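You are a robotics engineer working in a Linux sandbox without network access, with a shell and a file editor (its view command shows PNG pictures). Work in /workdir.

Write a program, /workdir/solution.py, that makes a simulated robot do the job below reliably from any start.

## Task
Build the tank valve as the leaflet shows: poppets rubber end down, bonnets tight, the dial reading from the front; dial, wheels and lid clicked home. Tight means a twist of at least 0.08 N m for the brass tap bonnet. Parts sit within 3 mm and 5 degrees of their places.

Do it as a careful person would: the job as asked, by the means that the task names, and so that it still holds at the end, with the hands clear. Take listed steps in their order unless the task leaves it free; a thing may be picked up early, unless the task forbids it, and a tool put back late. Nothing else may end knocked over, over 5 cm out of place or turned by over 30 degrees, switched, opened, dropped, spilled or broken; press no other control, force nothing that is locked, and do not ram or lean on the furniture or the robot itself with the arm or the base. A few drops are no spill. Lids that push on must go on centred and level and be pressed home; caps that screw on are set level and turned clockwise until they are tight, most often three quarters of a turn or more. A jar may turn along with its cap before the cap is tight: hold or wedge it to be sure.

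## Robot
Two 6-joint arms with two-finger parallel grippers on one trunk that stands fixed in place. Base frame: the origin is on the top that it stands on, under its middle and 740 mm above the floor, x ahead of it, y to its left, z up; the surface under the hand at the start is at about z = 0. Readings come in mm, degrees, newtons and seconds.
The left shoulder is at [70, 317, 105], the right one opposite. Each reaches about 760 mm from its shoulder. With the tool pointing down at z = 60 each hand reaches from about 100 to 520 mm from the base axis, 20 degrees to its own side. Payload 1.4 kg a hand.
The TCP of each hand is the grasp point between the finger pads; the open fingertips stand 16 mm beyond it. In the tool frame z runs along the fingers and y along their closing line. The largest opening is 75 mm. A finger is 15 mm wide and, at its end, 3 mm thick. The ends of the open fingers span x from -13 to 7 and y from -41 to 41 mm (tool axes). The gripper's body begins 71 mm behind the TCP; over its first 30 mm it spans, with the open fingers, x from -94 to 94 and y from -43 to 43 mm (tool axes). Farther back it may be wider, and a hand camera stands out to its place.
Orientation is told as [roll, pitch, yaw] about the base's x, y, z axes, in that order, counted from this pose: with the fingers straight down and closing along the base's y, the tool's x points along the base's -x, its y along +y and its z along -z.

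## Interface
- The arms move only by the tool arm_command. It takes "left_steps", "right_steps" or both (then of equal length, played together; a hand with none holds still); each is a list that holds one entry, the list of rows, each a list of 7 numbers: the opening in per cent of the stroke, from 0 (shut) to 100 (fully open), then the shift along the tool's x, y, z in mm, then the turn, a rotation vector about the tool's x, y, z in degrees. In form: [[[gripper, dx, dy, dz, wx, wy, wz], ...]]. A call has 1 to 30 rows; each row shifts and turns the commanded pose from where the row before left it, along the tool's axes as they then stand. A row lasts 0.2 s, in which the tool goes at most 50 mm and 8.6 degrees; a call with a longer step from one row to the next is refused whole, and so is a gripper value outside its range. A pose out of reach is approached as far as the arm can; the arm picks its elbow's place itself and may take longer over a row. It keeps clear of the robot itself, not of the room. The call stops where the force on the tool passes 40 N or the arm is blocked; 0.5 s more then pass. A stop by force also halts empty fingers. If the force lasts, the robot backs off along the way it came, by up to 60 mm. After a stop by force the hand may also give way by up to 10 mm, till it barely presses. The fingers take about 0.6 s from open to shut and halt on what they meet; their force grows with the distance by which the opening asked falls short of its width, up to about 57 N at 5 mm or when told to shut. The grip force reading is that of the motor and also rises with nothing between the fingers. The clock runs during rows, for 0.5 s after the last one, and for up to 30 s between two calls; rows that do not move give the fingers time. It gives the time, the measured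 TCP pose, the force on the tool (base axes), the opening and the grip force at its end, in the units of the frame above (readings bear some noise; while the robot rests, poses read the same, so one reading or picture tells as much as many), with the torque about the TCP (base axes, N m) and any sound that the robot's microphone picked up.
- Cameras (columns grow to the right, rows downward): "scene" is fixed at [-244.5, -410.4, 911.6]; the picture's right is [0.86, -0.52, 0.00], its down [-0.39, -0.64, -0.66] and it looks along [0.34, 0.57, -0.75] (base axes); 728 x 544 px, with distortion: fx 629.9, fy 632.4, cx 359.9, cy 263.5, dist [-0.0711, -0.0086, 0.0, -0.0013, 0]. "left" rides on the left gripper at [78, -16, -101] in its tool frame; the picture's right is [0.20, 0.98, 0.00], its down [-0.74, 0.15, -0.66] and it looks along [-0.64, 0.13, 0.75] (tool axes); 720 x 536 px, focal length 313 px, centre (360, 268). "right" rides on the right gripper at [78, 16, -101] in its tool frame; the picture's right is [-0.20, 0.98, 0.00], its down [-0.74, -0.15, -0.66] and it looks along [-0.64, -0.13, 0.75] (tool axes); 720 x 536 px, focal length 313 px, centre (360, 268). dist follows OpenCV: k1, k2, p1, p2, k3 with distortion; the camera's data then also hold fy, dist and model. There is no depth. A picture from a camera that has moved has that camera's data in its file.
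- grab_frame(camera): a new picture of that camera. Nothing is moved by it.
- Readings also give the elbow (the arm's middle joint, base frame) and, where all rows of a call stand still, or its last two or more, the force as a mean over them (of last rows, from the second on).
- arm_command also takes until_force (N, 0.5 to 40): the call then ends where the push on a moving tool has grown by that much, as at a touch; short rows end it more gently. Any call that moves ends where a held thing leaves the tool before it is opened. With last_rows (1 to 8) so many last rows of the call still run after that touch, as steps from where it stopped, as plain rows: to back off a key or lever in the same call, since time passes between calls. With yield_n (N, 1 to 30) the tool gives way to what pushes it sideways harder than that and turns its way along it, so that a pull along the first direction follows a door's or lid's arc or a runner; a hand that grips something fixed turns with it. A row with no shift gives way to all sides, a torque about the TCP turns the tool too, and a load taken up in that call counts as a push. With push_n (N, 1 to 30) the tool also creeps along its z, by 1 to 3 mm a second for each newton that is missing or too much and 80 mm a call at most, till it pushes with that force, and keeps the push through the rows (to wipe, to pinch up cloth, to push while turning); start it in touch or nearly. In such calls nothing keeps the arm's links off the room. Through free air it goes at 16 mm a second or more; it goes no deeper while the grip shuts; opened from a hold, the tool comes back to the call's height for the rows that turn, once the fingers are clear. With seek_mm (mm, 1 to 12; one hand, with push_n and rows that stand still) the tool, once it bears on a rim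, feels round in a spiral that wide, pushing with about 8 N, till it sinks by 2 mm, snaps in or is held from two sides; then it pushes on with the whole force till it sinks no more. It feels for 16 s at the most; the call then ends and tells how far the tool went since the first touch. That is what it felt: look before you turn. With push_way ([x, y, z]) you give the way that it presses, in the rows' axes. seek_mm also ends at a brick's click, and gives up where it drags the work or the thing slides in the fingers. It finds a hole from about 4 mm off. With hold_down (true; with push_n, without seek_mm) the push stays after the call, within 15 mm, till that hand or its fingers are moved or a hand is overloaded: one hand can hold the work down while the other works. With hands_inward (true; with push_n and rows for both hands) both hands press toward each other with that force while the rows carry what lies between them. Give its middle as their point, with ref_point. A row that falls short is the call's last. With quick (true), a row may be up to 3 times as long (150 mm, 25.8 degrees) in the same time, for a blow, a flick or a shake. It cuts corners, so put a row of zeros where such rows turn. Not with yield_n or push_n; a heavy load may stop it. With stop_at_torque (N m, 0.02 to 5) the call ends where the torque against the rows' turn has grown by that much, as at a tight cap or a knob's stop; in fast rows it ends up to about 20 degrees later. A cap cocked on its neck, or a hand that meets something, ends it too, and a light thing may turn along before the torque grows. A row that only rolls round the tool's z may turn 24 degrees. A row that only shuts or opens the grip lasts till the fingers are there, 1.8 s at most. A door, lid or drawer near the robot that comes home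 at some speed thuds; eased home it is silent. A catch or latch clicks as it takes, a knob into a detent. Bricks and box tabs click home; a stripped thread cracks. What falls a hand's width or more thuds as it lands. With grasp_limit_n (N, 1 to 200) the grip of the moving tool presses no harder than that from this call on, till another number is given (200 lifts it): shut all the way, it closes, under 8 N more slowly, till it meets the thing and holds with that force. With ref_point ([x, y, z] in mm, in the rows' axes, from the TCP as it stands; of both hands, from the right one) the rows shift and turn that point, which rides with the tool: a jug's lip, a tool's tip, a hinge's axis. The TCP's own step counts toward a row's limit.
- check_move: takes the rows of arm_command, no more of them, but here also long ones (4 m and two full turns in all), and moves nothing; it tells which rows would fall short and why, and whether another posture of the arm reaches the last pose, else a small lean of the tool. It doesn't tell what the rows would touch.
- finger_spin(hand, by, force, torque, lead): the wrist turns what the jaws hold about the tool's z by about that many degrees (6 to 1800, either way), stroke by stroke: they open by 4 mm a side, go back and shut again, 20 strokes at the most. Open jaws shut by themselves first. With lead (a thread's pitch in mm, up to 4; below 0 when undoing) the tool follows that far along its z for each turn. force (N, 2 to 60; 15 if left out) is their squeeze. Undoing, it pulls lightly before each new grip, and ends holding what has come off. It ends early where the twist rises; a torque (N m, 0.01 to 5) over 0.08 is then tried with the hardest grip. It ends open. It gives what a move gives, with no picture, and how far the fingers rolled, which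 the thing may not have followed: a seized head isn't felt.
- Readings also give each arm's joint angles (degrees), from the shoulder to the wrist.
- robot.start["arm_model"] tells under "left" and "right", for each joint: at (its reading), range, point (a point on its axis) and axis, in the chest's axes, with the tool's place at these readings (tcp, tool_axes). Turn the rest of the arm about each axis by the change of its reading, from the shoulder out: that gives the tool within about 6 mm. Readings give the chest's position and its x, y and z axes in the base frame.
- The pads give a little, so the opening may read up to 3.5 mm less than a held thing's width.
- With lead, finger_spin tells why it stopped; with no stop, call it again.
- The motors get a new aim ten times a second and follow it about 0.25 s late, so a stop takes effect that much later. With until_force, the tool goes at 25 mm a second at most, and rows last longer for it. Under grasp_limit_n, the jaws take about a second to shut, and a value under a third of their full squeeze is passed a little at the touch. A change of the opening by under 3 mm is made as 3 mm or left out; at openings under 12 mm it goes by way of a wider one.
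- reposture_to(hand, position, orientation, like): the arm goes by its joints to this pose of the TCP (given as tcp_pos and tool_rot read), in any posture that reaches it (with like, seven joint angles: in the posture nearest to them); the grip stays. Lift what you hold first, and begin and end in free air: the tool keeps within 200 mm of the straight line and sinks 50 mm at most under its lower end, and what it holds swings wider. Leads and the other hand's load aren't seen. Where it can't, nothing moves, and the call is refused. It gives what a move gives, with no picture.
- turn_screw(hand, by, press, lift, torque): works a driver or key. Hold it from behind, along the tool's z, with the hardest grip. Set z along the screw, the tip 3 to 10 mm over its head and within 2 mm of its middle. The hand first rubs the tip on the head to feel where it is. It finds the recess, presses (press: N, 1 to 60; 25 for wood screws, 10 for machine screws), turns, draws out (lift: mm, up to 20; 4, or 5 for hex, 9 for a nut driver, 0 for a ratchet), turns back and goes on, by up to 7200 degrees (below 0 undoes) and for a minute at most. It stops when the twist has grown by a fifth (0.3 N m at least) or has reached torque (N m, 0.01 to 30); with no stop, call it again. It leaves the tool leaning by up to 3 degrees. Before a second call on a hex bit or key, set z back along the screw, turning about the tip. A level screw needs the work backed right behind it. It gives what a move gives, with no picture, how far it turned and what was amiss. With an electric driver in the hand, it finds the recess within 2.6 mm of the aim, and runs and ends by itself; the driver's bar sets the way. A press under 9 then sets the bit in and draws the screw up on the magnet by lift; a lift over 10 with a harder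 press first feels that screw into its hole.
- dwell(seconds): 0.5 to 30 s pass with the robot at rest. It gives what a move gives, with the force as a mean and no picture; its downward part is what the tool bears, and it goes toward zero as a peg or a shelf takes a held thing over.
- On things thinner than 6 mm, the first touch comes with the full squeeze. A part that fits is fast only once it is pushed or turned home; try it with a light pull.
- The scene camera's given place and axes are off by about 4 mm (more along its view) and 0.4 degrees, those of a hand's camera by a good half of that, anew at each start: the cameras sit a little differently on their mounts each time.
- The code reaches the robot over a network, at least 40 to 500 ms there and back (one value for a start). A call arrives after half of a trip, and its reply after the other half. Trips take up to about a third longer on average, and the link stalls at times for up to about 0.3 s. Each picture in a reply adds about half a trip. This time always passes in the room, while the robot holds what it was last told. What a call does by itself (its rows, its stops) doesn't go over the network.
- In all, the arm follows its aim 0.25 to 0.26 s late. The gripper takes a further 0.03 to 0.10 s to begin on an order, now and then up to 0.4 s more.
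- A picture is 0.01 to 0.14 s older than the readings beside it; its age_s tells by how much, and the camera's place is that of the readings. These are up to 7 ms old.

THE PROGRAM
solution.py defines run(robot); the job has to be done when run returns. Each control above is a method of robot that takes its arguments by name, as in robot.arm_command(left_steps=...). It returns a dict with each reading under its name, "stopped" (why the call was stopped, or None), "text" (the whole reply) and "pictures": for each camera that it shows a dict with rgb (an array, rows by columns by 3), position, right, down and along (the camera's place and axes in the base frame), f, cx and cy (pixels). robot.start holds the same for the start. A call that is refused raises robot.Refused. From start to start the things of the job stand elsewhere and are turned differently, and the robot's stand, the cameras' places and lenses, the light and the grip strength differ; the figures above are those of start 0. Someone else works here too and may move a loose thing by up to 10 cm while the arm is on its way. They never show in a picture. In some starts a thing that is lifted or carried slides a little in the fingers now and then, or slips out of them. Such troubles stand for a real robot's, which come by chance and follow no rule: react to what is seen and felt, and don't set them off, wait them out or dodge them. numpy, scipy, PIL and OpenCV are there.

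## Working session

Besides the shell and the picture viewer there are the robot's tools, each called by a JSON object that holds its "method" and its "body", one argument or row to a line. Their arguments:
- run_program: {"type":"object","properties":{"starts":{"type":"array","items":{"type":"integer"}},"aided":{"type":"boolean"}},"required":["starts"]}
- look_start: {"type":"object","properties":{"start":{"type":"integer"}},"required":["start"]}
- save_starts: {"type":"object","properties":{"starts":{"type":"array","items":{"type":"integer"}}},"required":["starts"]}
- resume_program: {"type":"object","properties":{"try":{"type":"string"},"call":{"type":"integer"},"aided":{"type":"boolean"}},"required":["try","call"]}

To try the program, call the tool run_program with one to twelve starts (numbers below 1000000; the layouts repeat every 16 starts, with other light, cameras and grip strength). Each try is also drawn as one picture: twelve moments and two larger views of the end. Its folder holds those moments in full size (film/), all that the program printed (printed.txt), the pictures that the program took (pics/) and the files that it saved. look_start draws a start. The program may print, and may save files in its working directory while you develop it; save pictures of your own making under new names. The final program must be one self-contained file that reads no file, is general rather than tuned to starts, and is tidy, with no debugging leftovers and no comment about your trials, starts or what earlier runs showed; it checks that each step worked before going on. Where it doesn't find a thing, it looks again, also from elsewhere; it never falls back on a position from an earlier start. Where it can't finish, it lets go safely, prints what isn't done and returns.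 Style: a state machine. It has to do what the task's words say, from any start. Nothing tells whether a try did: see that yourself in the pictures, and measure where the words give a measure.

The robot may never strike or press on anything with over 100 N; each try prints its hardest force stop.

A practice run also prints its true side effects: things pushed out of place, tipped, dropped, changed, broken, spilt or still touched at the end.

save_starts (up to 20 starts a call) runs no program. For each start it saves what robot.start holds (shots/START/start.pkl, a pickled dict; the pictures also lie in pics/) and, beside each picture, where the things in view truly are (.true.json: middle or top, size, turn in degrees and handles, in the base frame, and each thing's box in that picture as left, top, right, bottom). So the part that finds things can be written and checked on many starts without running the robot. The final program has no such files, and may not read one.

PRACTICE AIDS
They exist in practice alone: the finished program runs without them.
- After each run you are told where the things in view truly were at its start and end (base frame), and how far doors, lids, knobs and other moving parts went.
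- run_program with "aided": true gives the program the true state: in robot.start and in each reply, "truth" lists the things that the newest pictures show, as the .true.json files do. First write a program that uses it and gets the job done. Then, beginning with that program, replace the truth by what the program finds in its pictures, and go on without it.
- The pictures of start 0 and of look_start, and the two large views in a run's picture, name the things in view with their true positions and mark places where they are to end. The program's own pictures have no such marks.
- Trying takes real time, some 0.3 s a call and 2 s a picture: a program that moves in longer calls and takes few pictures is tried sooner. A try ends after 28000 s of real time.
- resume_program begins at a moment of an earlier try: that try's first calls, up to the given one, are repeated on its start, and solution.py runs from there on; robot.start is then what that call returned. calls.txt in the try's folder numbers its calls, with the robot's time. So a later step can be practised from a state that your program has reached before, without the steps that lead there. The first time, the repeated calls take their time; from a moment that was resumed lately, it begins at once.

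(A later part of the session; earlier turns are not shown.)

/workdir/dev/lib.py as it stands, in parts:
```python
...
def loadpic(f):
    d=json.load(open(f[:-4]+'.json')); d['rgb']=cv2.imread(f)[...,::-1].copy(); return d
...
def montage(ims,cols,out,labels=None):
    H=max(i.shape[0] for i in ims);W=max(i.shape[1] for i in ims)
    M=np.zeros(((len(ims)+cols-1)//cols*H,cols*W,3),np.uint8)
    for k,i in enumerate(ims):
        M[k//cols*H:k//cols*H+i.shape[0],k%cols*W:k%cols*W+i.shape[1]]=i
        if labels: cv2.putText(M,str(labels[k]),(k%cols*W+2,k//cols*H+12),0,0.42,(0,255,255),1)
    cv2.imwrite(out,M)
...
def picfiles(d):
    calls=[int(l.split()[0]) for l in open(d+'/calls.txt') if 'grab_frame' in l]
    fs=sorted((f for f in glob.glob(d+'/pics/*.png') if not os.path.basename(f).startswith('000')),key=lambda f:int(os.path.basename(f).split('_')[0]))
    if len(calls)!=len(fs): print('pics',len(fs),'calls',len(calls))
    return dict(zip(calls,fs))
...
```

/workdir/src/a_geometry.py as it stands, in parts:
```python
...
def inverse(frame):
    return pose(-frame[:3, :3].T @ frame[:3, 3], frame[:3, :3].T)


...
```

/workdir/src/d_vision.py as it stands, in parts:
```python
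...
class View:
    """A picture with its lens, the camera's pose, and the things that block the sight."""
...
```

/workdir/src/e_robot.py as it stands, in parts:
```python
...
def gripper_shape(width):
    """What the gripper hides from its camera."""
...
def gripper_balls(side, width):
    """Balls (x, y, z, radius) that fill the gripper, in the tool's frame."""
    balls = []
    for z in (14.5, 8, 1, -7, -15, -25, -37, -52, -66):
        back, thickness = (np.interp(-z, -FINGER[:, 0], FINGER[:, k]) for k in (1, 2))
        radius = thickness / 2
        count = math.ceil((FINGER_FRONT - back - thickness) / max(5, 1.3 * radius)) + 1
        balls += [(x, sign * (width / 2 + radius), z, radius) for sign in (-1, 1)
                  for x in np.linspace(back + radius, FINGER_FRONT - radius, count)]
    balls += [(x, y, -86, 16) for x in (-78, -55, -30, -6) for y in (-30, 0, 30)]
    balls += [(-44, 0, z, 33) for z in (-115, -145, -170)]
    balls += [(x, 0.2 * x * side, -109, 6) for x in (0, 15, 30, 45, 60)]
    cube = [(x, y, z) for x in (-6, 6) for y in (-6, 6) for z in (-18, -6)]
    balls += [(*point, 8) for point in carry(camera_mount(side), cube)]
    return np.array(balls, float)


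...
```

{"method": "run_program", "body": {
  "starts": [0,3,5,6,7,9,10,11,12,13,14,15],
  "aided": true
}}

```text
start 0: the program ran to its end; ended at 233 s after 88 calls; force stops 0; side effects: none; picture: runs/014_start0/film.png
truly, at the start (base frame, mm): tap poppet middle [156.0, 453.0, 24.0], turned -73.0 degrees; tap poppet middle [168.0, 415.0, 24.0], turned -73.0 degrees; gauge magnet rotor middle [340.0, 667.0, 10.0], turned -47.0 degrees; yellow valve housing middle [380.0, 0.0, 38.0], turned -169.0 degrees; vent hose stub middle [245.0, 59.0, 19.0], turned 179.0 degrees; vent hose stub middle [126.0, -158.0, 19.0], turned -62.0 degrees; brass tap bonnet middle [268.0, 510.0, 11.0], turned 38.0 degrees; red hand wheel middle [478.0, 231.0, 8.0], turned -73.0 degrees; brass tap bonnet middle [217.0, 573.0, 11.0], turned -135.0 degrees; green hand wheel middle [89.0, 641.0, 8.0], turned -93.0 degrees; level dial middle [302.0, 571.0, 8.0], turned -82.0 degrees; clear housing lid middle [426.0, 495.0, 14.0], turned -82.0 degrees; small drilled block middle [162.0, 434.0, 11.0], turned -73.0 degrees
truly, at the end (base frame, mm): tap poppet middle [156.0, 453.0, 24.0], turned -73.0 degrees; tap poppet middle [168.0, 415.0, 24.0], turned -73.0 degrees; gauge magnet rotor middle [340.0, 667.0, 10.0], turned -47.0 degrees; yellow valve housing middle [380.0, 0.0, 38.0], turned -169.0 degrees; vent hose stub middle [245.0, 59.0, 19.0], turned 179.0 degrees; vent hose stub middle [126.0, -158.0, 19.0], turned -62.0 degrees; brass tap bonnet middle [268.0, 510.0, 11.0], turned 38.0 degrees; red hand wheel middle [478.0, 231.0, 8.0], turned -73.0 degrees; brass tap bonnet middle [217.0, 573.0, 11.0], turned -135.0 degrees; green hand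 wheel middle [89.0, 641.0, 8.0], turned -93.0 degrees; level dial middle [302.0, 571.0, 8.0], turned -82.0 degrees; clear housing lid middle [426.0, 495.0, 14.0], turned -82.0 degrees

start 3: the program ran to its end; ended at 126 s after 51 calls; force stops 0; side effects: none; picture: runs/014_start3/film.png
truly, at the start (base frame, mm): tap poppet middle [174.0, 80.0, 24.0], turned -76.0 degrees; tap poppet middle [192.0, -69.0, 14.0], turned 35.0 degrees; gauge magnet rotor middle [414.0, 0.0, 10.0], turned -63.0 degrees; yellow valve housing middle [425.0, -323.0, 38.0], turned -149.0 degrees; vent hose stub middle [406.0, -459.0, 19.0], turned 43.0 degrees; vent hose stub middle [125.0, -496.0, 19.0], turned -94.0 degrees; brass tap bonnet middle [328.0, 185.0, 16.0], turned -104.0 degrees; red hand wheel middle [129.0, -86.0, 8.0], turned -86.0 degrees; green hand wheel middle [50.0, 98.0, 8.0], turned 27.0 degrees; clear housing lid middle [446.0, 119.0, 14.0], turned 174.0 degrees; tank valve leaflet middle [653.0, -135.0, 133.0], turned -91.0 degrees; small drilled block middle [179.0, 60.0, 11.0], turned -76.0 degrees
truly, at the end (base frame, mm): tap poppet middle [174.0, 80.0, 24.0], turned -76.0 degrees; tap poppet middle [192.0, -69.0, 14.0], turned 35.0 degrees; gauge magnet rotor middle [414.0, 0.0, 10.0], turned -63.0 degrees; yellow valve housing middle [425.0, -323.0, 38.0], turned -149.0 degrees; vent hose stub middle [406.0, -459.0, 19.0], turned 43.0 degrees; vent hose stub middle [125.0, -496.0, 19.0], turned -94.0 degrees; red hand wheel middle [129.0, -86.0, 8.0], turned -86.0 degrees; brass tap bonnet middle [173.0, 272.0, 11.0], turned 11.0 degrees; green hand wheel middle [50.0, 98.0, 8.0], turned 27.0 degrees; level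 dial middle [321.0, 236.0, 8.0], turned -94.0 degrees; clear housing lid middle [446.0, 119.0, 14.0], turned 174.0 degrees; small drilled block middle [179.0, 60.0, 11.0], turned -76.0 degrees

start 5: the program ran to its end; ended at 129 s after 52 calls; force stops 0; side effects: none; picture: runs/014_start5/film.png
truly, at the start (base frame, mm): tap poppet middle [276.0, -59.0, 24.0], turned -54.0 degrees; tap poppet middle [357.0, -152.0, 14.0], turned -14.0 degrees; gauge magnet rotor middle [356.0, 123.0, 10.0], turned -149.0 degrees; yellow valve housing middle [150.0, -520.0, 38.0], turned -148.0 degrees; vent hose stub middle [402.0, -553.0, 19.0], turned -39.0 degrees; vent hose stub middle [499.0, -360.0, 19.0], turned 6.0 degrees; brass tap bonnet middle [166.0, 28.0, 11.0], turned 174.0 degrees; red hand wheel middle [262.0, -166.0, 8.0], turned 27.0 degrees; brass tap bonnet middle [262.0, 18.0, 16.0], turned -57.0 degrees; green hand wheel middle [467.0, 64.0, 8.0], turned 99.0 degrees; level dial middle [255.0, 75.0, 8.0], turned 20.0 degrees; clear housing lid middle [457.0, -83.0, 14.0], turned 179.0 degrees; tank valve leaflet middle [660.0, -353.0, 133.0], turned -89.0 degrees; small drilled block middle [287.0, -75.0, 11.0], turned -54.0 degrees
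truly, at the end (base frame, mm): tap poppet middle [276.0, -59.0, 24.0], turned -54.0 degrees; gauge magnet rotor middle [356.0, 123.0, 10.0], turned -149.0 degrees; yellow valve housing middle [150.0, -520.0, 38.0], turned -148.0 degrees; vent hose stub middle [402.0, -553.0, 19.0], turned -39.0 degrees; vent hose stub middle [499.0, -360.0, 19.0], turned 6.0 degrees; brass tap bonnet middle [166.0, 28.0, 11.0], turned 174.0 degrees; brass tap bonnet middle [262.0, 18.0, 16.0], turned -57.0 degrees; green hand wheel middle [467.0, 64.0, 8.0], turned 99.0 degrees; level dial middle [255.0, 75.0, 8.0], turned 20.0 degrees; clear housing lid middle [457.0, -83.0, 14.0], turned 179.0 degrees; small drilled block middle [287.0, -75.0, 11.0], turned -54.0 degrees

start 6: the program ran to its end; ended at 126 s after 51 calls; force stops 0; side effects: none; picture: runs/014_start6/film.png
truly, at the start (base frame, mm): tap poppet middle [168.0, -63.0, 24.0], turned -96.0 degrees; tap poppet middle [281.0, -34.0, 14.0], turned 34.0 degrees; gauge magnet rotor middle [289.0, 95.0, 10.0], turned -34.0 degrees; yellow valve housing middle [107.0, -619.0, 38.0], turned -116.0 degrees; vent hose stub middle [303.0, -653.0, 19.0], turned 57.0 degrees; vent hose stub middle [243.0, -303.0, 19.0], turned -65.0 degrees; brass tap bonnet middle [294.0, 15.0, 16.0], turned -74.0 degrees; red hand wheel middle [507.0, -83.0, 8.0], turned -110.0 degrees; brass tap bonnet middle [266.0, 176.0, 11.0], turned 154.0 degrees; green hand wheel middle [203.0, 80.0, 8.0], turned 170.0 degrees; level dial middle [402.0, 35.0, 8.0], turned -96.0 degrees; clear housing lid middle [556.0, 137.0, 14.0], turned -109.0 degrees; tank valve leaflet middle [537.0, -414.0, 133.0], turned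 -98.0 degrees; small drilled block middle [166.0, -82.0, 11.0], turned -96.0 degrees
truly, at the end (base frame, mm): tap poppet middle [168.0, -63.0, 24.0], turned -96.0 degrees; tap poppet middle [281.0, -34.0, 14.0], turned 34.0 degrees; gauge magnet rotor middle [289.0, 95.0, 10.0], turned -34.0 degrees; yellow valve housing middle [107.0, -619.0, 38.0], turned -116.0 degrees; vent hose stub middle [303.0, -653.0, 19.0], turned 57.0 degrees; vent hose stub middle [243.0, -303.0, 19.0], turned -65.0 degrees; brass tap bonnet middle [294.0, 15.0, 16.0], turned -74.0 degrees; red hand wheel middle [507.0, -83.0, 8.0], turned -110.0 degrees; brass tap bonnet middle [266.0, 176.0, 11.0], turned 154.0 degrees; green hand wheel middle [203.0, 80.0, 8.0], turned 170.0 degrees; level dial middle [402.0, 35.0, 8.0], turned -96.0 degrees; clear housing lid middle [556.0, 137.0, 14.0], turned -109.0 degrees; tank valve leaflet middle [537.0, -414.0, 133.0], turned -98.0 degrees

start 7: the program ran to its end; ended at 126 s after 51 calls; force stops 0; side effects: none; picture: runs/014_start7/film.png
truly, at the start (base frame, mm): tap poppet middle [380.0, 125.0, 24.0], turned -99.0 degrees; gauge magnet rotor middle [457.0, -43.0, 10.0], turned 147.0 degrees; yellow valve housing middle [313.0, -405.0, 38.0], turned -169.0 degrees; vent hose stub middle [400.0, -236.0, 19.0], turned 120.0 degrees; brass tap bonnet middle [137.0, 181.0, 16.0], turned -86.0 degrees; red hand wheel middle [260.0, 147.0, 8.0], turned 117.0 degrees; brass tap bonnet middle [232.0, 254.0, 11.0], turned 93.0 degrees; green hand wheel middle [449.0, 63.0, 8.0], turned 80.0 degrees; level dial middle [347.0, 326.0, 8.0], turned 34.0 degrees; clear housing lid middle [572.0, 192.0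, 14.0], turned 107.0 degrees; small drilled block middle [377.0, 105.0, 11.0], turned -99.0 degrees; tank valve leaflet middle [655.0, -268.0, 133.0], turned -96.0 degrees
truly, at the end (base frame, mm): tap poppet middle [173.0, -78.0, 14.0], turned 62.0 degrees; gauge magnet rotor middle [457.0, -43.0, 10.0], turned 147.0 degrees; yellow valve housing middle [313.0, -405.0, 38.0], turned -169.0 degrees; vent hose stub middle [400.0, -236.0, 19.0], turned 120.0 degrees; vent hose stub middle [146.0, -191.0, 19.0], turned -93.0 degrees; brass tap bonnet middle [137.0, 181.0, 16.0], turned -86.0 degrees; green hand wheel middle [449.0, 63.0, 8.0], turned 80.0 degrees; clear housing lid middle [572.0, 192.0, 14.0], turned 107.0 degrees

start 9: the program ran to its end; ended at 135 s after 51 calls; force stops 0; side effects: none; picture: runs/014_start9/film.png
truly, at the start (base frame, mm): tap poppet middle [371.0, 178.0, 24.0], turned -65.0 degrees; tap poppet middle [171.0, 82.0, 14.0], turned 175.0 degrees; gauge magnet rotor middle [318.0, 450.0, 10.0], turned 118.0 degrees; yellow valve housing middle [259.0, -244.0, 38.0], turned -160.0 degrees; vent hose stub middle [386.0, -262.0, 19.0], turned 85.0 degrees; vent hose stub middle [421.0, -388.0, 19.0], turned 95.0 degrees; brass tap bonnet middle [145.0, 234.0, 16.0], turned -63.0 degrees; red hand wheel middle [137.0, 1.0, 8.0], turned -103.0 degrees; brass tap bonnet middle [236.0, 252.0, 11.0], turned 120.0 degrees; green hand wheel middle [462.0, 39.0, 8.0], turned -87.0 degrees; level dial middle [331.0, 318.0, 8.0], turned -119.0 degrees; clear housing lid middle [532.0, 373.0, 14.0], turned 88.0 degrees; small drilled block middle [379.0, 160.0, 11.0], turned -65.0 degrees; tank valve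 leaflet middle [633.0, -27.0, 133.0], turned -98.0 degrees
truly, at the end (base frame, mm): tap poppet middle [371.0, 178.0, 24.0], turned -65.0 degrees; tap poppet middle [171.0, 82.0, 14.0], turned 175.0 degrees; gauge magnet rotor middle [318.0, 450.0, 10.0], turned 118.0 degrees; yellow valve housing middle [259.0, -244.0, 38.0], turned -160.0 degrees; vent hose stub middle [386.0, -262.0, 19.0], turned 85.0 degrees; vent hose stub middle [421.0, -388.0, 19.0], turned 95.0 degrees; brass tap bonnet middle [145.0, 234.0, 16.0], turned -63.0 degrees; red hand wheel middle [137.0, 1.0, 8.0], turned -103.0 degrees; brass tap bonnet middle [236.0, 252.0, 11.0], turned 120.0 degrees; green hand wheel middle [462.0, 39.0, 8.0], turned -87.0 degrees; level dial middle [331.0, 318.0, 8.0], turned -119.0 degrees; clear housing lid middle [532.0, 373.0, 14.0], turned 88.0 degrees; small drilled block middle [379.0, 160.0, 11.0], turned -65.0 degrees

start 10: the program ran to its end; ended at 119 s after 49 calls; force stops 0; side effects: none; picture: runs/014_start10/film.png
truly, at the start (base frame, mm): tap poppet middle [372.0, -285.0, 24.0], turned -28.0 degrees; tap poppet middle [408.0, -304.0, 24.0], turned -28.0 degrees; gauge magnet rotor middle [254.0, -361.0, 10.0], turned -95.0 degrees; yellow valve housing middle [753.0, 14.0, 38.0], turned -171.0 degrees; vent hose stub middle [615.0, -125.0, 19.0], turned -141.0 degrees; vent hose stub middle [750.0, -116.0, 19.0], turned -120.0 degrees; brass tap bonnet middle [221.0, -121.0, 16.0], turned -10.0 degrees; red hand wheel middle [318.0, -23.0, 8.0], turned 99.0 degrees; brass tap bonnet middle [121.0, -170.0, 11.0], turned -95.0 degrees; green hand wheel middle [313.0, -101.0, 8.0], turned 142.0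 degrees; level dial middle [109.0, -92.0, 8.0], turned -1.0 degrees; clear housing lid middle [221.0, 137.0, 14.0], turned 46.0 degrees; small drilled block middle [390.0, -294.0, 11.0], turned -28.0 degrees; tank valve leaflet middle [595.0, 227.0, 133.0], turned -4.0 degrees
truly, at the end (base frame, mm): tap poppet middle [372.0, -285.0, 24.0], turned -28.0 degrees; tap poppet middle [408.0, -304.0, 24.0], turned -28.0 degrees; gauge magnet rotor middle [254.0, -361.0, 10.0], turned -95.0 degrees; yellow valve housing middle [753.0, 14.0, 38.0], turned -171.0 degrees; vent hose stub middle [615.0, -125.0, 19.0], turned -141.0 degrees; vent hose stub middle [750.0, -116.0, 19.0], turned -120.0 degrees; brass tap bonnet middle [221.0, -121.0, 16.0], turned -10.0 degrees; red hand wheel middle [318.0, -23.0, 8.0], turned 99.0 degrees; brass tap bonnet middle [121.0, -170.0, 11.0], turned -95.0 degrees; green hand wheel middle [313.0, -101.0, 8.0], turned 142.0 degrees; level dial middle [109.0, -92.0, 8.0], turned -1.0 degrees; clear housing lid middle [221.0, 137.0, 14.0], turned 46.0 degrees; small drilled block middle [390.0, -294.0, 11.0], turned -28.0 degrees
Setback: there is no clear way for the left arm

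start 11: the program ran to its end; ended at 116 s after 51 calls; force stops 0; side effects: none; picture: runs/014_start11/film.png
truly, at the start (base frame, mm): tap poppet middle [151.0, 169.0, 24.0], turned -78.0 degrees; tap poppet middle [151.0, 38.0, 14.0], turned 49.0 degrees; gauge magnet rotor middle [273.0, 406.0, 10.0], turned -171.0 degrees; yellow valve housing middle [295.0, -298.0, 38.0], turned 22.0 degrees; vent hose stub middle [431.0, -361.0, 19.0], turned 116.0 degrees; vent hose stub middle [84.0, -142.0, 19.0], turned -46.0 degrees; red hand wheel middle [184.0, -82.0, 8.0], turned 45.0 degrees; brass tap bonnet middle [220.0, 304.0, 11.0], turned 159.0 degrees; green hand wheel middle [427.0, 380.0, 8.0], turned -163.0 degrees; level dial middle [336.0, 251.0, 8.0], turned -99.0 degrees; clear housing lid middle [460.0, 208.0, 14.0], turned 76.0 degrees; tank valve leaflet middle [608.0, -154.0, 133.0], turned -94.0 degrees; small drilled block middle [155.0, 150.0, 11.0], turned -78.0 degrees
truly, at the end (base frame, mm): gauge magnet rotor middle [273.0, 406.0, 10.0], turned -171.0 degrees; yellow valve housing middle [295.0, -298.0, 38.0], turned 22.0 degrees; vent hose stub middle [431.0, -361.0, 19.0], turned 116.0 degrees; vent hose stub middle [84.0, -142.0, 19.0], turned -46.0 degrees; brass tap bonnet middle [327.0, 180.0, 16.0], turned -67.0 degrees; red hand wheel middle [184.0, -82.0, 8.0], turned 45.0 degrees; brass tap bonnet middle [220.0, 304.0, 11.0], turned 159.0 degrees; green hand wheel middle [427.0, 380.0, 8.0], turned -163.0 degrees; level dial middle [336.0, 251.0, 8.0], turned -99.0 degrees; clear housing lid middle [460.0, 208.0, 14.0], turned 76.0 degrees; small drilled block middle [155.0, 150.0, 11.0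], turned -78.0 degrees

start 12: the program ran to its end; ended at 117 s after 51 calls; force stops 0; side effects: none; picture: runs/014_start12/film.png
truly, at the start (base frame, mm): tap poppet middle [258.0, 93.0, 24.0], turned -116.0 degrees; tap poppet middle [241.0, 57.0, 24.0], turned -116.0 degrees; gauge magnet rotor middle [529.0, 166.0, 10.0], turned 70.0 degrees; yellow valve housing middle [295.0, -315.0, 38.0], turned 166.0 degrees; vent hose stub middle [317.0, -473.0, 19.0], turned -67.0 degrees; vent hose stub middle [148.0, -333.0, 19.0], turned -160.0 degrees; brass tap bonnet middle [159.0, 81.0, 11.0], turned -100.0 degrees; red hand wheel middle [174.0, -34.0, 8.0], turned -28.0 degrees; brass tap bonnet middle [374.0, 174.0, 11.0], turned -1.0 degrees; green hand wheel middle [220.0, 345.0, 8.0], turned -178.0 degrees; clear housing lid middle [566.0, 54.0, 14.0], turned 89.0 degrees; tank valve leaflet middle [578.0, -294.0, 133.0], turned -94.0 degrees; small drilled block middle [250.0, 75.0, 11.0], turned -116.0 degrees
truly, at the end (base frame, mm): tap poppet middle [258.0, 93.0, 24.0], turned -116.0 degrees; gauge magnet rotor middle [529.0, 166.0, 10.0], turned 70.0 degrees; yellow valve housing middle [295.0, -315.0, 38.0], turned 166.0 degrees; vent hose stub middle [317.0, -473.0, 19.0], turned -67.0 degrees; vent hose stub middle [148.0, -333.0, 19.0], turned -160.0 degrees; red hand wheel middle [174.0, -34.0, 8.0], turned -28.0 degrees; brass tap bonnet middle [374.0, 174.0, 11.0], turned -1.0 degrees; green hand wheel middle [220.0, 345.0, 8.0], turned -178.0 degrees; level dial middle [232.0, 184.0, 8.0], turned -139.0 degrees; clear housing lid middle [566.0, 54.0, 14.0], turned 89.0 degrees; small drilled block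 middle [250.0, 75.0, 11.0], turned -116.0 degrees; tank valve leaflet middle [578.0, -294.0, 133.0], turned -94.0 degrees

start 13: the program ran to its end; ended at 115 s after 49 calls; force stops 0; side effects: none; picture: runs/014_start13/film.png
truly, at the start (base frame, mm): tap poppet middle [343.0, 198.0, 24.0], turned -76.0 degrees; tap poppet middle [195.0, 52.0, 14.0], turned -32.0 degrees; gauge magnet rotor middle [97.0, 68.0, 10.0], turned -91.0 degrees; yellow valve housing middle [275.0, -241.0, 38.0], turned -123.0 degrees; vent hose stub middle [414.0, -225.0, 19.0], turned -68.0 degrees; vent hose stub middle [465.0, -409.0, 19.0], turned -30.0 degrees; brass tap bonnet middle [180.0, 197.0, 16.0], turned -120.0 degrees; red hand wheel middle [460.0, -96.0, 8.0], turned -166.0 degrees; brass tap bonnet middle [160.0, 357.0, 11.0], turned 24.0 degrees; green hand wheel middle [461.0, 48.0, 8.0], turned -164.0 degrees; level dial middle [219.0, 416.0, 8.0], turned 135.0 degrees; clear housing lid middle [481.0, 376.0, 14.0], turned 107.0 degrees; small drilled block middle [348.0, 179.0, 11.0], turned -76.0 degrees; tank valve leaflet middle [617.0, -28.0, 133.0], turned -92.0 degrees
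truly, at the end (base frame, mm): tap poppet middle [343.0, 198.0, 24.0], turned -76.0 degrees; tap poppet middle [195.0, 52.0, 14.0], turned -32.0 degrees; gauge magnet rotor middle [97.0, 68.0, 10.0], turned -91.0 degrees; yellow valve housing middle [275.0, -241.0, 38.0], turned -123.0 degrees; vent hose stub middle [414.0, -225.0, 19.0], turned -68.0 degrees; vent hose stub middle [465.0, -409.0, 19.0], turned -30.0 degrees; brass tap bonnet middle [180.0, 197.0, 16.0], turned -120.0 degrees; brass tap bonnet middle [160.0, 357.0, 11.0], turned 24.0 degrees; green hand wheel middle [461.0, 48.0, 8.0], turned -164.0 degrees; level dial middle [219.0, 416.0, 8.0], turned 135.0 degrees; clear housing lid middle [481.0, 376.0, 14.0], turned 107.0 degrees; tank valve leaflet middle [617.0, -28.0, 133.0], turned -92.0 degrees; small drilled block middle [348.0, 179.0, 11.0], turned -76.0 degrees

start 14: the program ran to its end; ended at 124 s after 49 calls; force stops 0; side effects: none; picture: runs/014_start14/film.png
truly, at the start (base frame, mm): tap poppet middle [128.0, -10.0, 24.0], turned -119.0 degrees; tap poppet middle [109.0, -45.0, 24.0], turned -119.0 degrees; gauge magnet rotor middle [336.0, -13.0, 10.0], turned 57.0 degrees; yellow valve housing middle [83.0, -614.0, 38.0], turned 24.0 degrees; vent hose stub middle [409.0, -454.0, 19.0], turned 54.0 degrees; vent hose stub middle [267.0, -313.0, 19.0], turned 66.0 degrees; brass tap bonnet middle [173.0, 106.0, 16.0], turned -85.0 degrees; red hand wheel middle [341.0, -84.0, 8.0], turned 81.0 degrees; brass tap bonnet middle [380.0, 244.0, 11.0], turned 87.0 degrees; green hand wheel middle [149.0, -208.0, 8.0], turned 24.0 degrees; level dial middle [265.0, 206.0, 8.0], turned -152.0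 degrees; clear housing lid middle [480.0, 112.0, 14.0], turned -64.0 degrees; tank valve leaflet middle [624.0, -258.0, 133.0], turned -85.0 degrees; small drilled block middle [118.0, -27.0, 11.0], turned -119.0 degrees
truly, at the end (base frame, mm): tap poppet middle [128.0, -10.0, 24.0], turned -119.0 degrees; tap poppet middle [109.0, -45.0, 24.0], turned -119.0 degrees; gauge magnet rotor middle [336.0, -13.0, 10.0], turned 57.0 degrees; yellow valve housing middle [83.0, -614.0, 38.0], turned 24.0 degrees; vent hose stub middle [409.0, -454.0, 19.0], turned 54.0 degrees; vent hose stub middle [267.0, -313.0, 19.0], turned 66.0 degrees; brass tap bonnet middle [173.0, 106.0, 16.0], turned -85.0 degrees; red hand wheel middle [341.0, -84.0, 8.0], turned 81.0 degrees; brass tap bonnet middle [380.0, 244.0, 11.0], turned 87.0 degrees; green hand wheel middle [149.0, -208.0, 8.0], turned 24.0 degrees; level dial middle [265.0, 206.0, 8.0], turned -152.0 degrees; clear housing lid middle [480.0, 112.0, 14.0], turned -64.0 degrees; small drilled block middle [118.0, -27.0, 11.0], turned -119.0 degrees

start 15: the program ran to its end; ended at 112 s after 50 calls; force stops 0; side effects: none; picture: runs/014_start15/film.png
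truly, at the start (base frame, mm): tap poppet middle [163.0, 62.0, 24.0], turned -70.0 degrees; tap poppet middle [245.0, 32.0, 14.0], turned 101.0 degrees; gauge magnet rotor middle [352.0, 215.0, 10.0], turned 166.0 degrees; yellow valve housing middle [352.0, -361.0, 38.0], turned -18.0 degrees; vent hose stub middle [131.0, -465.0, 19.0], turned -7.0 degrees; vent hose stub middle [464.0, -98.0, 19.0], turned -26.0 degrees; brass tap bonnet middle [287.0, 78.0, 11.0], turned 119.0 degrees; red hand wheel middle [145.0, -133.0, 8.0], turned 3.0 degrees; brass tap bonnet middle [273.0, 192.0, 11.0], turned 91.0 degrees; green hand wheel middle [198.0, 205.0, 8.0], turned 23.0 degrees; level dial middle [437.0, 302.0, 8.0], turned -114.0 degrees; clear housing lid middle [508.0, 160.0, 14.0], turned 144.0 degrees; tank valve leaflet middle [642.0, -175.0, 133.0], turned -85.0 degrees; small drilled block middle [170.0, 43.0, 11.0], turned -70.0 degrees
truly, at the end (base frame, mm): tap poppet middle [163.0, 62.0, 24.0], turned -70.0 degrees; tap poppet middle [245.0, 32.0, 14.0], turned 101.0 degrees; yellow valve housing middle [352.0, -361.0, 38.0], turned -18.0 degrees; vent hose stub middle [131.0, -465.0, 19.0], turned -7.0 degrees; vent hose stub middle [464.0, -98.0, 19.0], turned -26.0 degrees; brass tap bonnet middle [287.0, 78.0, 11.0], turned 119.0 degrees; red hand wheel middle [145.0, -133.0, 8.0], turned 3.0 degrees; brass tap bonnet middle [273.0, 192.0, 11.0], turned 91.0 degrees; green hand wheel middle [198.0, 205.0, 8.0], turned 23.0 degrees; clear housing lid middle [508.0, 160.0, 14.0], turned 144.0 degrees
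```

```bash
cd /workdir; grep EXP runs/014_start0/log.txt; for d in runs/014_*; do echo $d $(tail -1 $d/log.txt | cut -c1-100); done
```

```text
 104 c51  EXP 0 47 tcp z 14.5 true tilt 0.1 model low -1.6 [-0.8 -0.2  1. ]
 107 c54  EXP 15 47 tcp z 16.3 true tilt 15.0 model low -0.7 [-0.4  0.8  1.4]
 110 c57  EXP 30 47 tcp z 16.3 true tilt 30.2 model low -0.4 [-0.4  0.1  1.8]
 114 c60  EXP 37.5 47 tcp z 15.9 true tilt 37.9 model low -0.2 [-1.1  0.5  0.9]
 118 c63  EXP 45 47 tcp z 15.0 true tilt 45.3 model low -0.3 [-1.4  0.2  1.4]
 121 c66  EXP 52.5 47 tcp z 14.0 true tilt 52.5 model low -2.2 [0.2 0.8 0.8]
 124 c69  EXP 60 47 tcp z 32.3 true tilt 59.7 model low -2.1 [0.3 0.8 0.7]
 128 c72  EXP 45 15 tcp z 14.9 true tilt 45.1 model low -0.5 [-0.1  0.1  0.9]
 131 c75  EXP 45 75 tcp z 14.8 true tilt 44.9 model low -0.6 [ 0.3  0.5 -0.1]
 136 c78  EXP -30 47 tcp z 16.5 true tilt 30.2 model low -1.0 [0.4 0.5 0.5]
 139 c81  EXP -45 47 tcp z 27.3 true tilt 44.9 model low 9.0 [1.7 1.2 0.9]
 142 c84  EXP -52.5 47 tcp z 40.9 true tilt 52.7 model low 9.2 [1.2 1.6 0.4]
 143 c87  EXP -60 47 tcp z 53.2 true tilt 60.1 model low 9.1 [ 0.4 -0.1  0.6]
runs/014_start0 144 c88 lag mm [ 0.3 -0.3 -1.1]
runs/014_start10 102 c49 FOUND {'name': 'small drilled block', 'centre': [390.0, -294.0, 11.0], 'size': [80.0, 52.0
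runs/014_start11 99 c51 FOUND {'name': 'clear housing lid', 'centre': [460.0, 208.0, 14.0], 'size': [136.0, 136.0,
runs/014_start12 103 c51 FOUND {'name': 'small drilled block', 'centre': [250.0, 75.0, 11.0], 'size': [80.0, 52.0,
runs/014_start13 101 c49 FOUND {'name': 'small drilled block', 'centre': [348.0, 179.0, 11.0], 'size': [80.0, 52.0,
runs/014_start14 109 c49 FOUND {'name': 'small drilled block', 'centre': [118.0, -27.0, 11.0], 'size': [80.0, 52.0,
runs/014_start15 100 c50 FOUND {'name': 'clear housing lid', 'centre': [508.0, 160.0, 14.0], 'size': [136.0, 136.0,
runs/014_start3 110 c51 FOUND {'name': 'small drilled block', 'centre': [179.0, 60.0, 11.0], 'size': [80.0, 52.0,
runs/014_start5 112 c52 FOUND {'name': 'small drilled block', 'centre': [287.0, -75.0, 11.0], 'size': [80.0, 52.0,
runs/014_start6 106 c51 FOUND {'name': 'clear housing lid', 'centre': [556.0, 137.0, 14.0], 'size': [136.0, 136.0,
runs/014_start7 106 c51 FOUND {'name': 'clear housing lid', 'centre': [572.0, 192.0, 14.0], 'size': [136.0, 136.0,
runs/014_start9 104 c51 FOUND {'name': 'small drilled block', 'centre': [379.0, 160.0, 11.0], 'size': [80.0, 52.0,
```

```bash
cd /workdir
python3 - <<'E'
p='/workdir/src/e_robot.py'; s=open(p).read()
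s=s.replace("""    balls += [(x, y, -86, 16)""","""    balls += [(-87, y, -60, 7) for y in np.linspace(-43, 43, 7)]
    balls += [(x, y, -86, 16)""")
open(p,'w').write(s)
E
cat > dev/sv.py <<'E'
from lib import *
def survey_views(d,upto=999):
    P=picfiles(d); out=[]
    for x in pickle.load(open(d+'/fits.pkl','rb'))['fits']:
        if x['tag']!='survey' or x['call']>upto: continue
        v=View(loadpic(P[x['call']])); v.camera=x['camera']; v.hand=[(gripper_shape(round(x['width'])),inverse(x['mount']),1.5)]
        v.truth=x['truth']; v.call=x['call']; v.known=x['things']; out.append(v)
    return out
RUNS=sorted(glob.glob('/workdir/runs/01[34]_start*'),key=lambda d:int(d.split('start')[1]))
if __name__=='__main__':
    V=survey_views(sys.argv[1]); idx=[int(a) for a in sys.argv[2:]]
    montage([V[i].rgb[::-1,::-1,::-1].copy() for i in idx],2,'v/a.png',[V[i].call for i in idx])
E
OMP_NUM_THREADS=1 python3 dev/sv.py runs/014_start7 1 14 15 17
```

```text
(no output)
```

View /workdir/v/a.png

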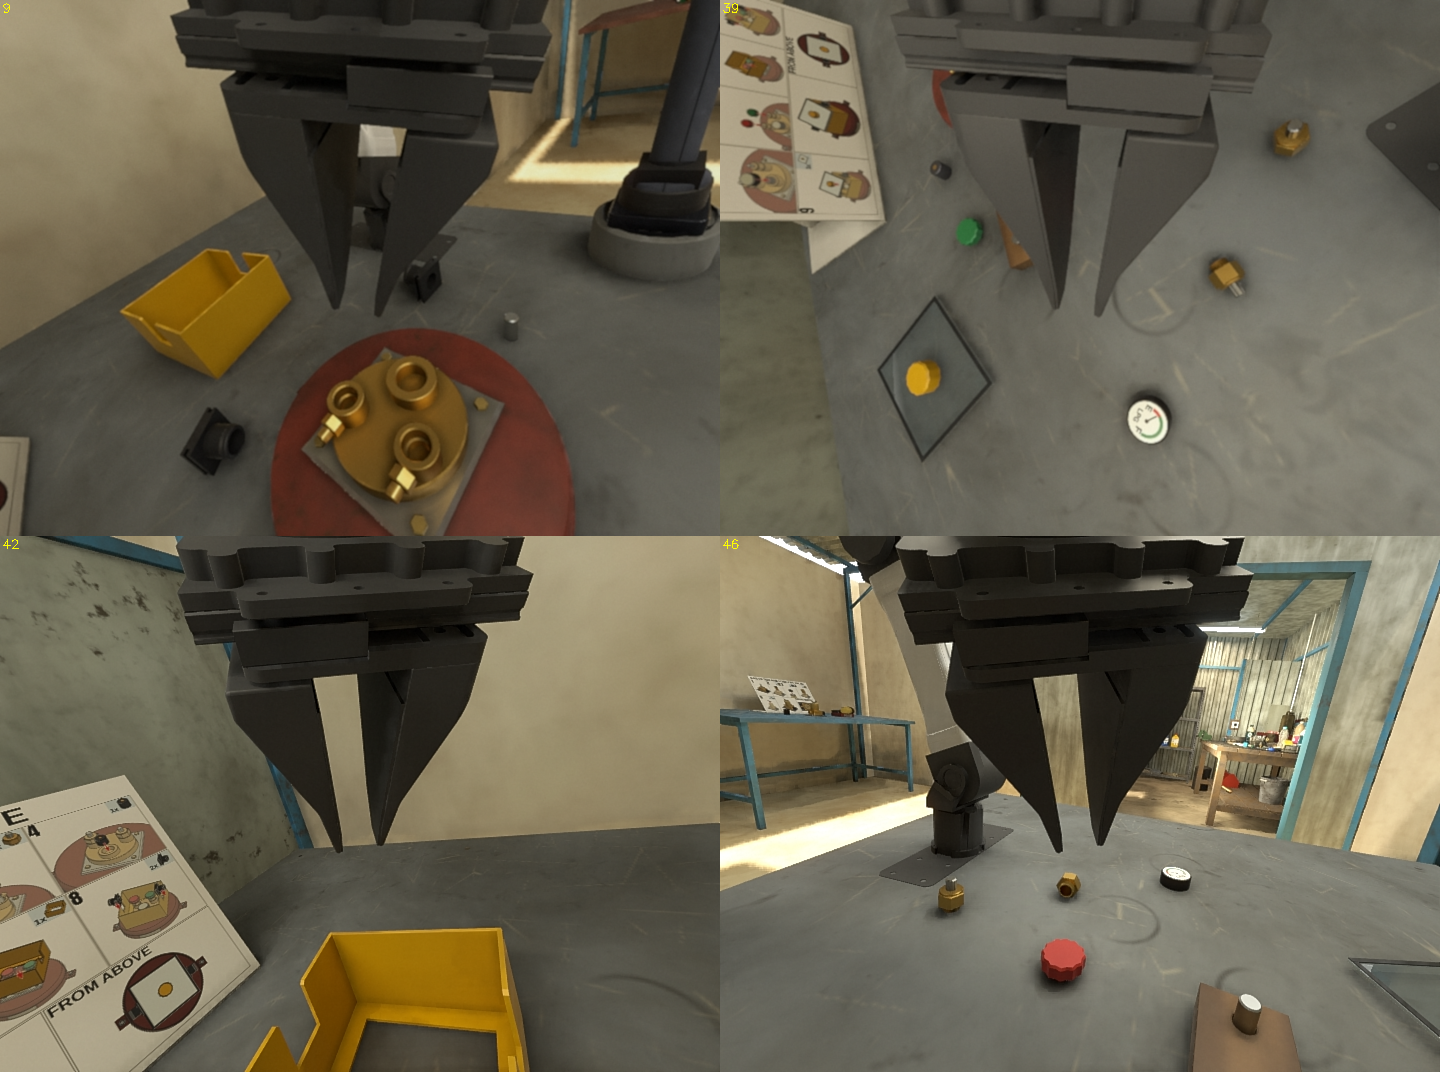

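```bash
cd /workdir && wc -l src/*.py dev/*.py && cat src/a_geometry.py src/b_shapes.py
```

```text
   123 src/a_geometry.py
   149 src/b_shapes.py
   188 src/c_parts.py
   183 src/d_vision.py
   141 src/e_robot.py
   211 src/f_arm.py
   165 src/g_bench.py
   145 src/h_find.py
   121 src/i_plan.py
    46 src/j_search.py
   284 src/k_job.py
    16 dev/aided.py
    29 dev/ba0.py
    26 dev/ba1.py
    15 dev/ba2.py
    20 dev/ba3.py
    12 dev/ba4.py
    24 dev/ba5.py
    20 dev/ba6.py
    13 dev/c1.py
    23 dev/c2.py
    12 dev/c3.py
     5 dev/c4.py
    21 dev/e1.py
    40 dev/e2.py
    29 dev/e3.py
    23 dev/e4.py
    30 dev/e5.py
    34 dev/e6.py
    41 dev/err1.py
    54 dev/err2.py
    31 dev/err3.py
    11 dev/err4.py
    16 dev/exp1.py
     7 dev/f1.py
    23 dev/f2.py
    35 dev/f3.py
    28 dev/g1.py
    52 dev/job0.py
     8 dev/k1.py
    18 dev/kin0.py
     8 dev/l1.py
     7 dev/l2.py
    13 dev/lag0.py
     7 dev/lag1.py
    17 dev/lag2.py
     7 dev/lay.py
    71 dev/lib.py
    21 dev/mont.py
    66 dev/p1.py
    27 dev/p2.py
     8 dev/s1.py
    39 dev/shapefit.py
    20 dev/show.py
    12 dev/sv.py
    18 dev/t1.py
    81 dev/trace.py
    17 dev/vis0.py
    42 dev/x_core.py
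    48 dev/x_kin.py
    90 dev/xl.py
    10 dev/z1.py
     9 dev/z2.py
  3110 total
import enum
import functools
import itertools
import math
from dataclasses import dataclass, field

import cv2
import numpy as np
from scipy.optimize import least_squares
from scipy.spatial import ConvexHull
from scipy.spatial.transform import Rotation

# --------------------------------------------------------------------------------------
# Frames. Lengths are in mm and angles in degrees; a pose is a 4 x 4 matrix.
# --------------------------------------------------------------------------------------

UP = np.array([0.0, 0.0, 1.0])
DOWNWARD = np.diag([-1.0, 1.0, -1.0])       # the tool's axes with the fingers straight down
FINGERTIP = 16.0                            # how far the fingers reach beyond the TCP


def turn(vector):
    """The rotation matrix of a rotation vector."""
    return cv2.Rodrigues(np.radians(np.asarray(vector, float)))[0]


def turn_vector(matrix):
    return Rotation.from_matrix(matrix[:3, :3]).as_rotvec(degrees=True)


def rot_x(angle):
    c, s = math.cos(math.radians(angle)), math.sin(math.radians(angle))
    return np.array([[1, 0, 0], [0, c, -s], [0, s, c]])


def rot_y(angle):
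    c, s = math.cos(math.radians(angle)), math.sin(math.radians(angle))
    return np.array([[c, 0, s], [0, 1, 0], [-s, 0, c]])


def rot_z(angle):
    c, s = math.cos(math.radians(angle)), math.sin(math.radians(angle))
    return np.array([[c, -s, 0], [s, c, 0], [0, 0, 1]])


def pose(place=(0, 0, 0), rotation=None):
    result = np.eye(4)
    result[:3, 3] = place
    if rotation is not None:
        result[:3, :3] = rotation
    return result


def flat(x, y, z=0.0, yaw=0.0):
    """An upright pose."""
    return pose((x, y, z), rot_z(yaw))


def inverse(frame):
    return pose(-frame[:3, :3].T @ frame[:3, 3], frame[:3, :3].T)


def carry(frame, points):
    return np.asarray(points, float) @ frame[:3, :3].T + frame[:3, 3]


def from_step(step):
    """The pose of a shift and a rotation vector (six numbers)."""
    return pose(step[:3], turn(step[3:]))


def to_step(frame):
    return np.r_[frame[:3, 3], turn_vector(frame)]


def slack_about(frame, spreads):
    """The covariance of a step, given its six spreads along and about the axes of a frame."""
    rotation = frame[:3, :3]
    lever = np.radians(np.cross(frame[:3, 3], rotation.T).T)
    spread = np.block([[rotation, lever], [np.zeros((3, 3)), rotation]]) * spreads
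    return spread @ spread.T


def shifted(frame, shift):
    moved = np.array(frame, float)
    moved[..., :3, 3] += shift
    return moved


def raised(frame, height):
    return shifted(frame, UP * height)


def heading(vector):
    return math.degrees(math.atan2(vector[1], vector[0]))


def yaw_of(frame):
    return heading(frame[:3, 0])


def wrap(angle, period=360.0):
    return (angle + period / 2) % period - period / 2


def norm(vector):
    return float(np.linalg.norm(vector))


def unit(vectors):
    vectors = np.asarray(vectors, float)
    return vectors / np.maximum(np.linalg.norm(vectors, axis=-1, keepdims=True), 1e-9)


def angle_between(a, b):
    return math.degrees(math.acos(float(np.clip(unit(a) @ unit(b), -1, 1))))


def apart(a, b):
    """The horizontal distance between two poses."""
    return norm(a[:2, 3] - b[:2, 3])


# --------------------------------------------------------------------------------------
# Shapes: convex solids, and the edges of them that a camera sees.
# --------------------------------------------------------------------------------------

def ring(radius, z, x=0.0, y=0.0, corners=32, phase=0.0):
    angles = np.radians(phase) + np.arange(corners) * 2 * np.pi / corners
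    return np.c_[x + radius * np.cos(angles), y + radius * np.sin(angles), np.full(corners, z)]


def circle(radius, z, x=0.0, y=0.0):
    return ring(radius, z, x, y, corners=96)


def fluted(radius, z, depth, phase=0.0):
    """The outline of a knob with twelve points."""
    inward = depth * np.abs(np.sin(np.arange(72) * np.pi / 6))
    return ring(1.0, 0.0, corners=72, phase=phase) * (radius - inward)[:, None] + UP * z


def rectangle(x0, x1, y0, y1, z):
    return np.array([(x0, y0, z), (x1, y0, z), (x1, y1, z), (x0, y1, z)], float)


def square(half, z):
    return rectangle(-half, half, -half, half, z)


def closed(loop):
    return np.vstack([loop, loop[:1]])


class Solid:
    """The convex body between two rings of points; smooth ones are round.

    drawn names the edges that show in pictures, and says so if the body is transparent.
    """

    def __init__(self, low, high, smooth=False, drawn="low high sides"):
        self.low, self.high, self.smooth, self.drawn = low, high, smooth, drawn
        self.corners = np.vstack([low, high])
        faces = ConvexHull(self.corners).equations
        self.faces = faces[np.unique(faces.round(3) + 0.0, axis=0, return_index=True)[1]]

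    def moved(self, frame):
        return Solid(carry(frame, self.low), carry(frame, self.high), self.smooth, self.drawn)

    def lines(self):
        """The edges that are the same from every side."""
        found = []
        for name, loop in (("low", self.low), ("high", self.high)):
            if name in self.drawn:
                found.append(closed(loop))
        if "sides" in self.drawn and not self.smooth:
            found += [np.array(pair) for pair in zip(self.low, self.high)]
        return found

    def contours(self, eye):
        """The two lines along which a round side turns away from the eye."""
        if not self.smooth or "sides" not in self.drawn:
            return []
        along = np.roll(self.low, -1, 0) - np.roll(self.low, 1, 0)
        facing = np.sum(np.cross(along, self.high - self.low) * (eye - self.low), axis=1)
        found = []
        for i in np.flatnonzero(facing * np.roll(facing, -1) < 0):
            j = (i + 1) % len(facing)
            share = facing[i] / (facing[i] - facing[j])
            found.append(np.array([loop[i] + share * (loop[j] - loop[i])
                                   for loop in (self.low, self.high)]))
        return found

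    def hides(self, points, eye, grow=-0.15):
        """Which points have this solid between them and the eye."""
        start = points @ self.faces[:, :3].T + self.faces[:, 3] - grow
        end = self.faces[:, :3] @ eye + self.faces[:, 3] - grow
        with np.errstate(divide="ignore", invalid="ignore"):
            share = start / (start - end)
        enter = np.where((start > 0) & (end <= 0), share, 0).max(axis=1)
        leave = np.where((start <= 0) & (end > 0), share, 1).min(axis=1)
        return (enter < leave) & ~((start > 0) & (end > 0)).any(axis=1)

    def distance(self, points):
        """A lower bound of the points' distances; below zero inside."""
        return (points @ self.faces[:, :3].T + self.faces[:, 3]).max(axis=1)


def bar(radius, z0, z1, x=0.0, y=0.0, top=None, drawn="low high sides"):
    corners = 72 if radius > 30 else 40
    return Solid(ring(radius, z0, x, y, corners), ring(top or radius, z1, x, y, corners),
                 True, drawn)


def box(x0, x1, y0, y1, z0, z1, drawn="low high sides"):
    return Solid(rectangle(x0, x1, y0, y1, z0), rectangle(x0, x1, y0, y1, z1), False, drawn)


def dots_along(lines, gap):
    """Points about a gap apart on the polylines, and the lines' directions there."""
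    points, directions = [np.zeros((0, 3))], [np.zeros((0, 3))]
    for line in lines:
        legs = np.diff(line, axis=0)
        ends = np.r_[0, np.cumsum(np.linalg.norm(legs, axis=1))]
        count = max(1, round(ends[-1] / gap))
        at = (np.arange(count) + 0.5) * ends[-1] / count
        leg = np.clip(np.searchsorted(ends, at) - 1, 0, len(legs) - 1)
        directions.append(unit(legs[leg]))
        points.append(line[leg] + directions[-1] * (at - ends[leg])[:, None])
    return np.vstack(points), np.vstack(directions)


class Shape:
    """Solids, with further lines on their faces (bores, chamfers, rims)."""

    def __init__(self, solids, lines=()):
        self.solids = list(solids)
        self.marks = list(lines)
        self.lines = self.marks + [line for solid in self.solids for line in solid.lines()]
        self.corners = np.vstack([solid.corners for solid in self.solids])
        self.size = np.ptp(self.corners, axis=0)
        self.middle = self.corners.min(axis=0) + self.size / 2
        self.radius = float(np.linalg.norm(self.corners - self.middle, axis=1).max())

    def moved(self, frame):
        return Shape([solid.moved(frame) for solid in self.solids],
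                     [carry(frame, line) for line in self.marks])

    def __add__(self, other):
        return Shape(self.solids + other.solids, self.marks + other.marks)

    def hides(self, points, eye, grow=-0.15):
        hidden = np.zeros(len(points), bool)
        for solid in self.solids:
            if "transparent" not in solid.drawn:
                hidden[~hidden] = solid.hides(points[~hidden], eye, grow)
        return hidden

    def edges(self, eye, gap):
        """Points on the edges that can be seen from the eye, and the edges' directions."""
        contours = [line for solid in self.solids for line in solid.contours(eye)]
        points, directions = dots_along(self.lines + contours, gap)
        seen = ~self.hides(points + 0.3 * unit(eye - points), eye)
        return points[seen], directions[seen]

    def box_distance(self, points):
        return np.linalg.norm(np.maximum(np.abs(points - self.middle) - self.size / 2, 0), axis=1)

    def distance(self, points):
        return np.min([solid.distance(points) for solid in self.solids], axis=0)
```

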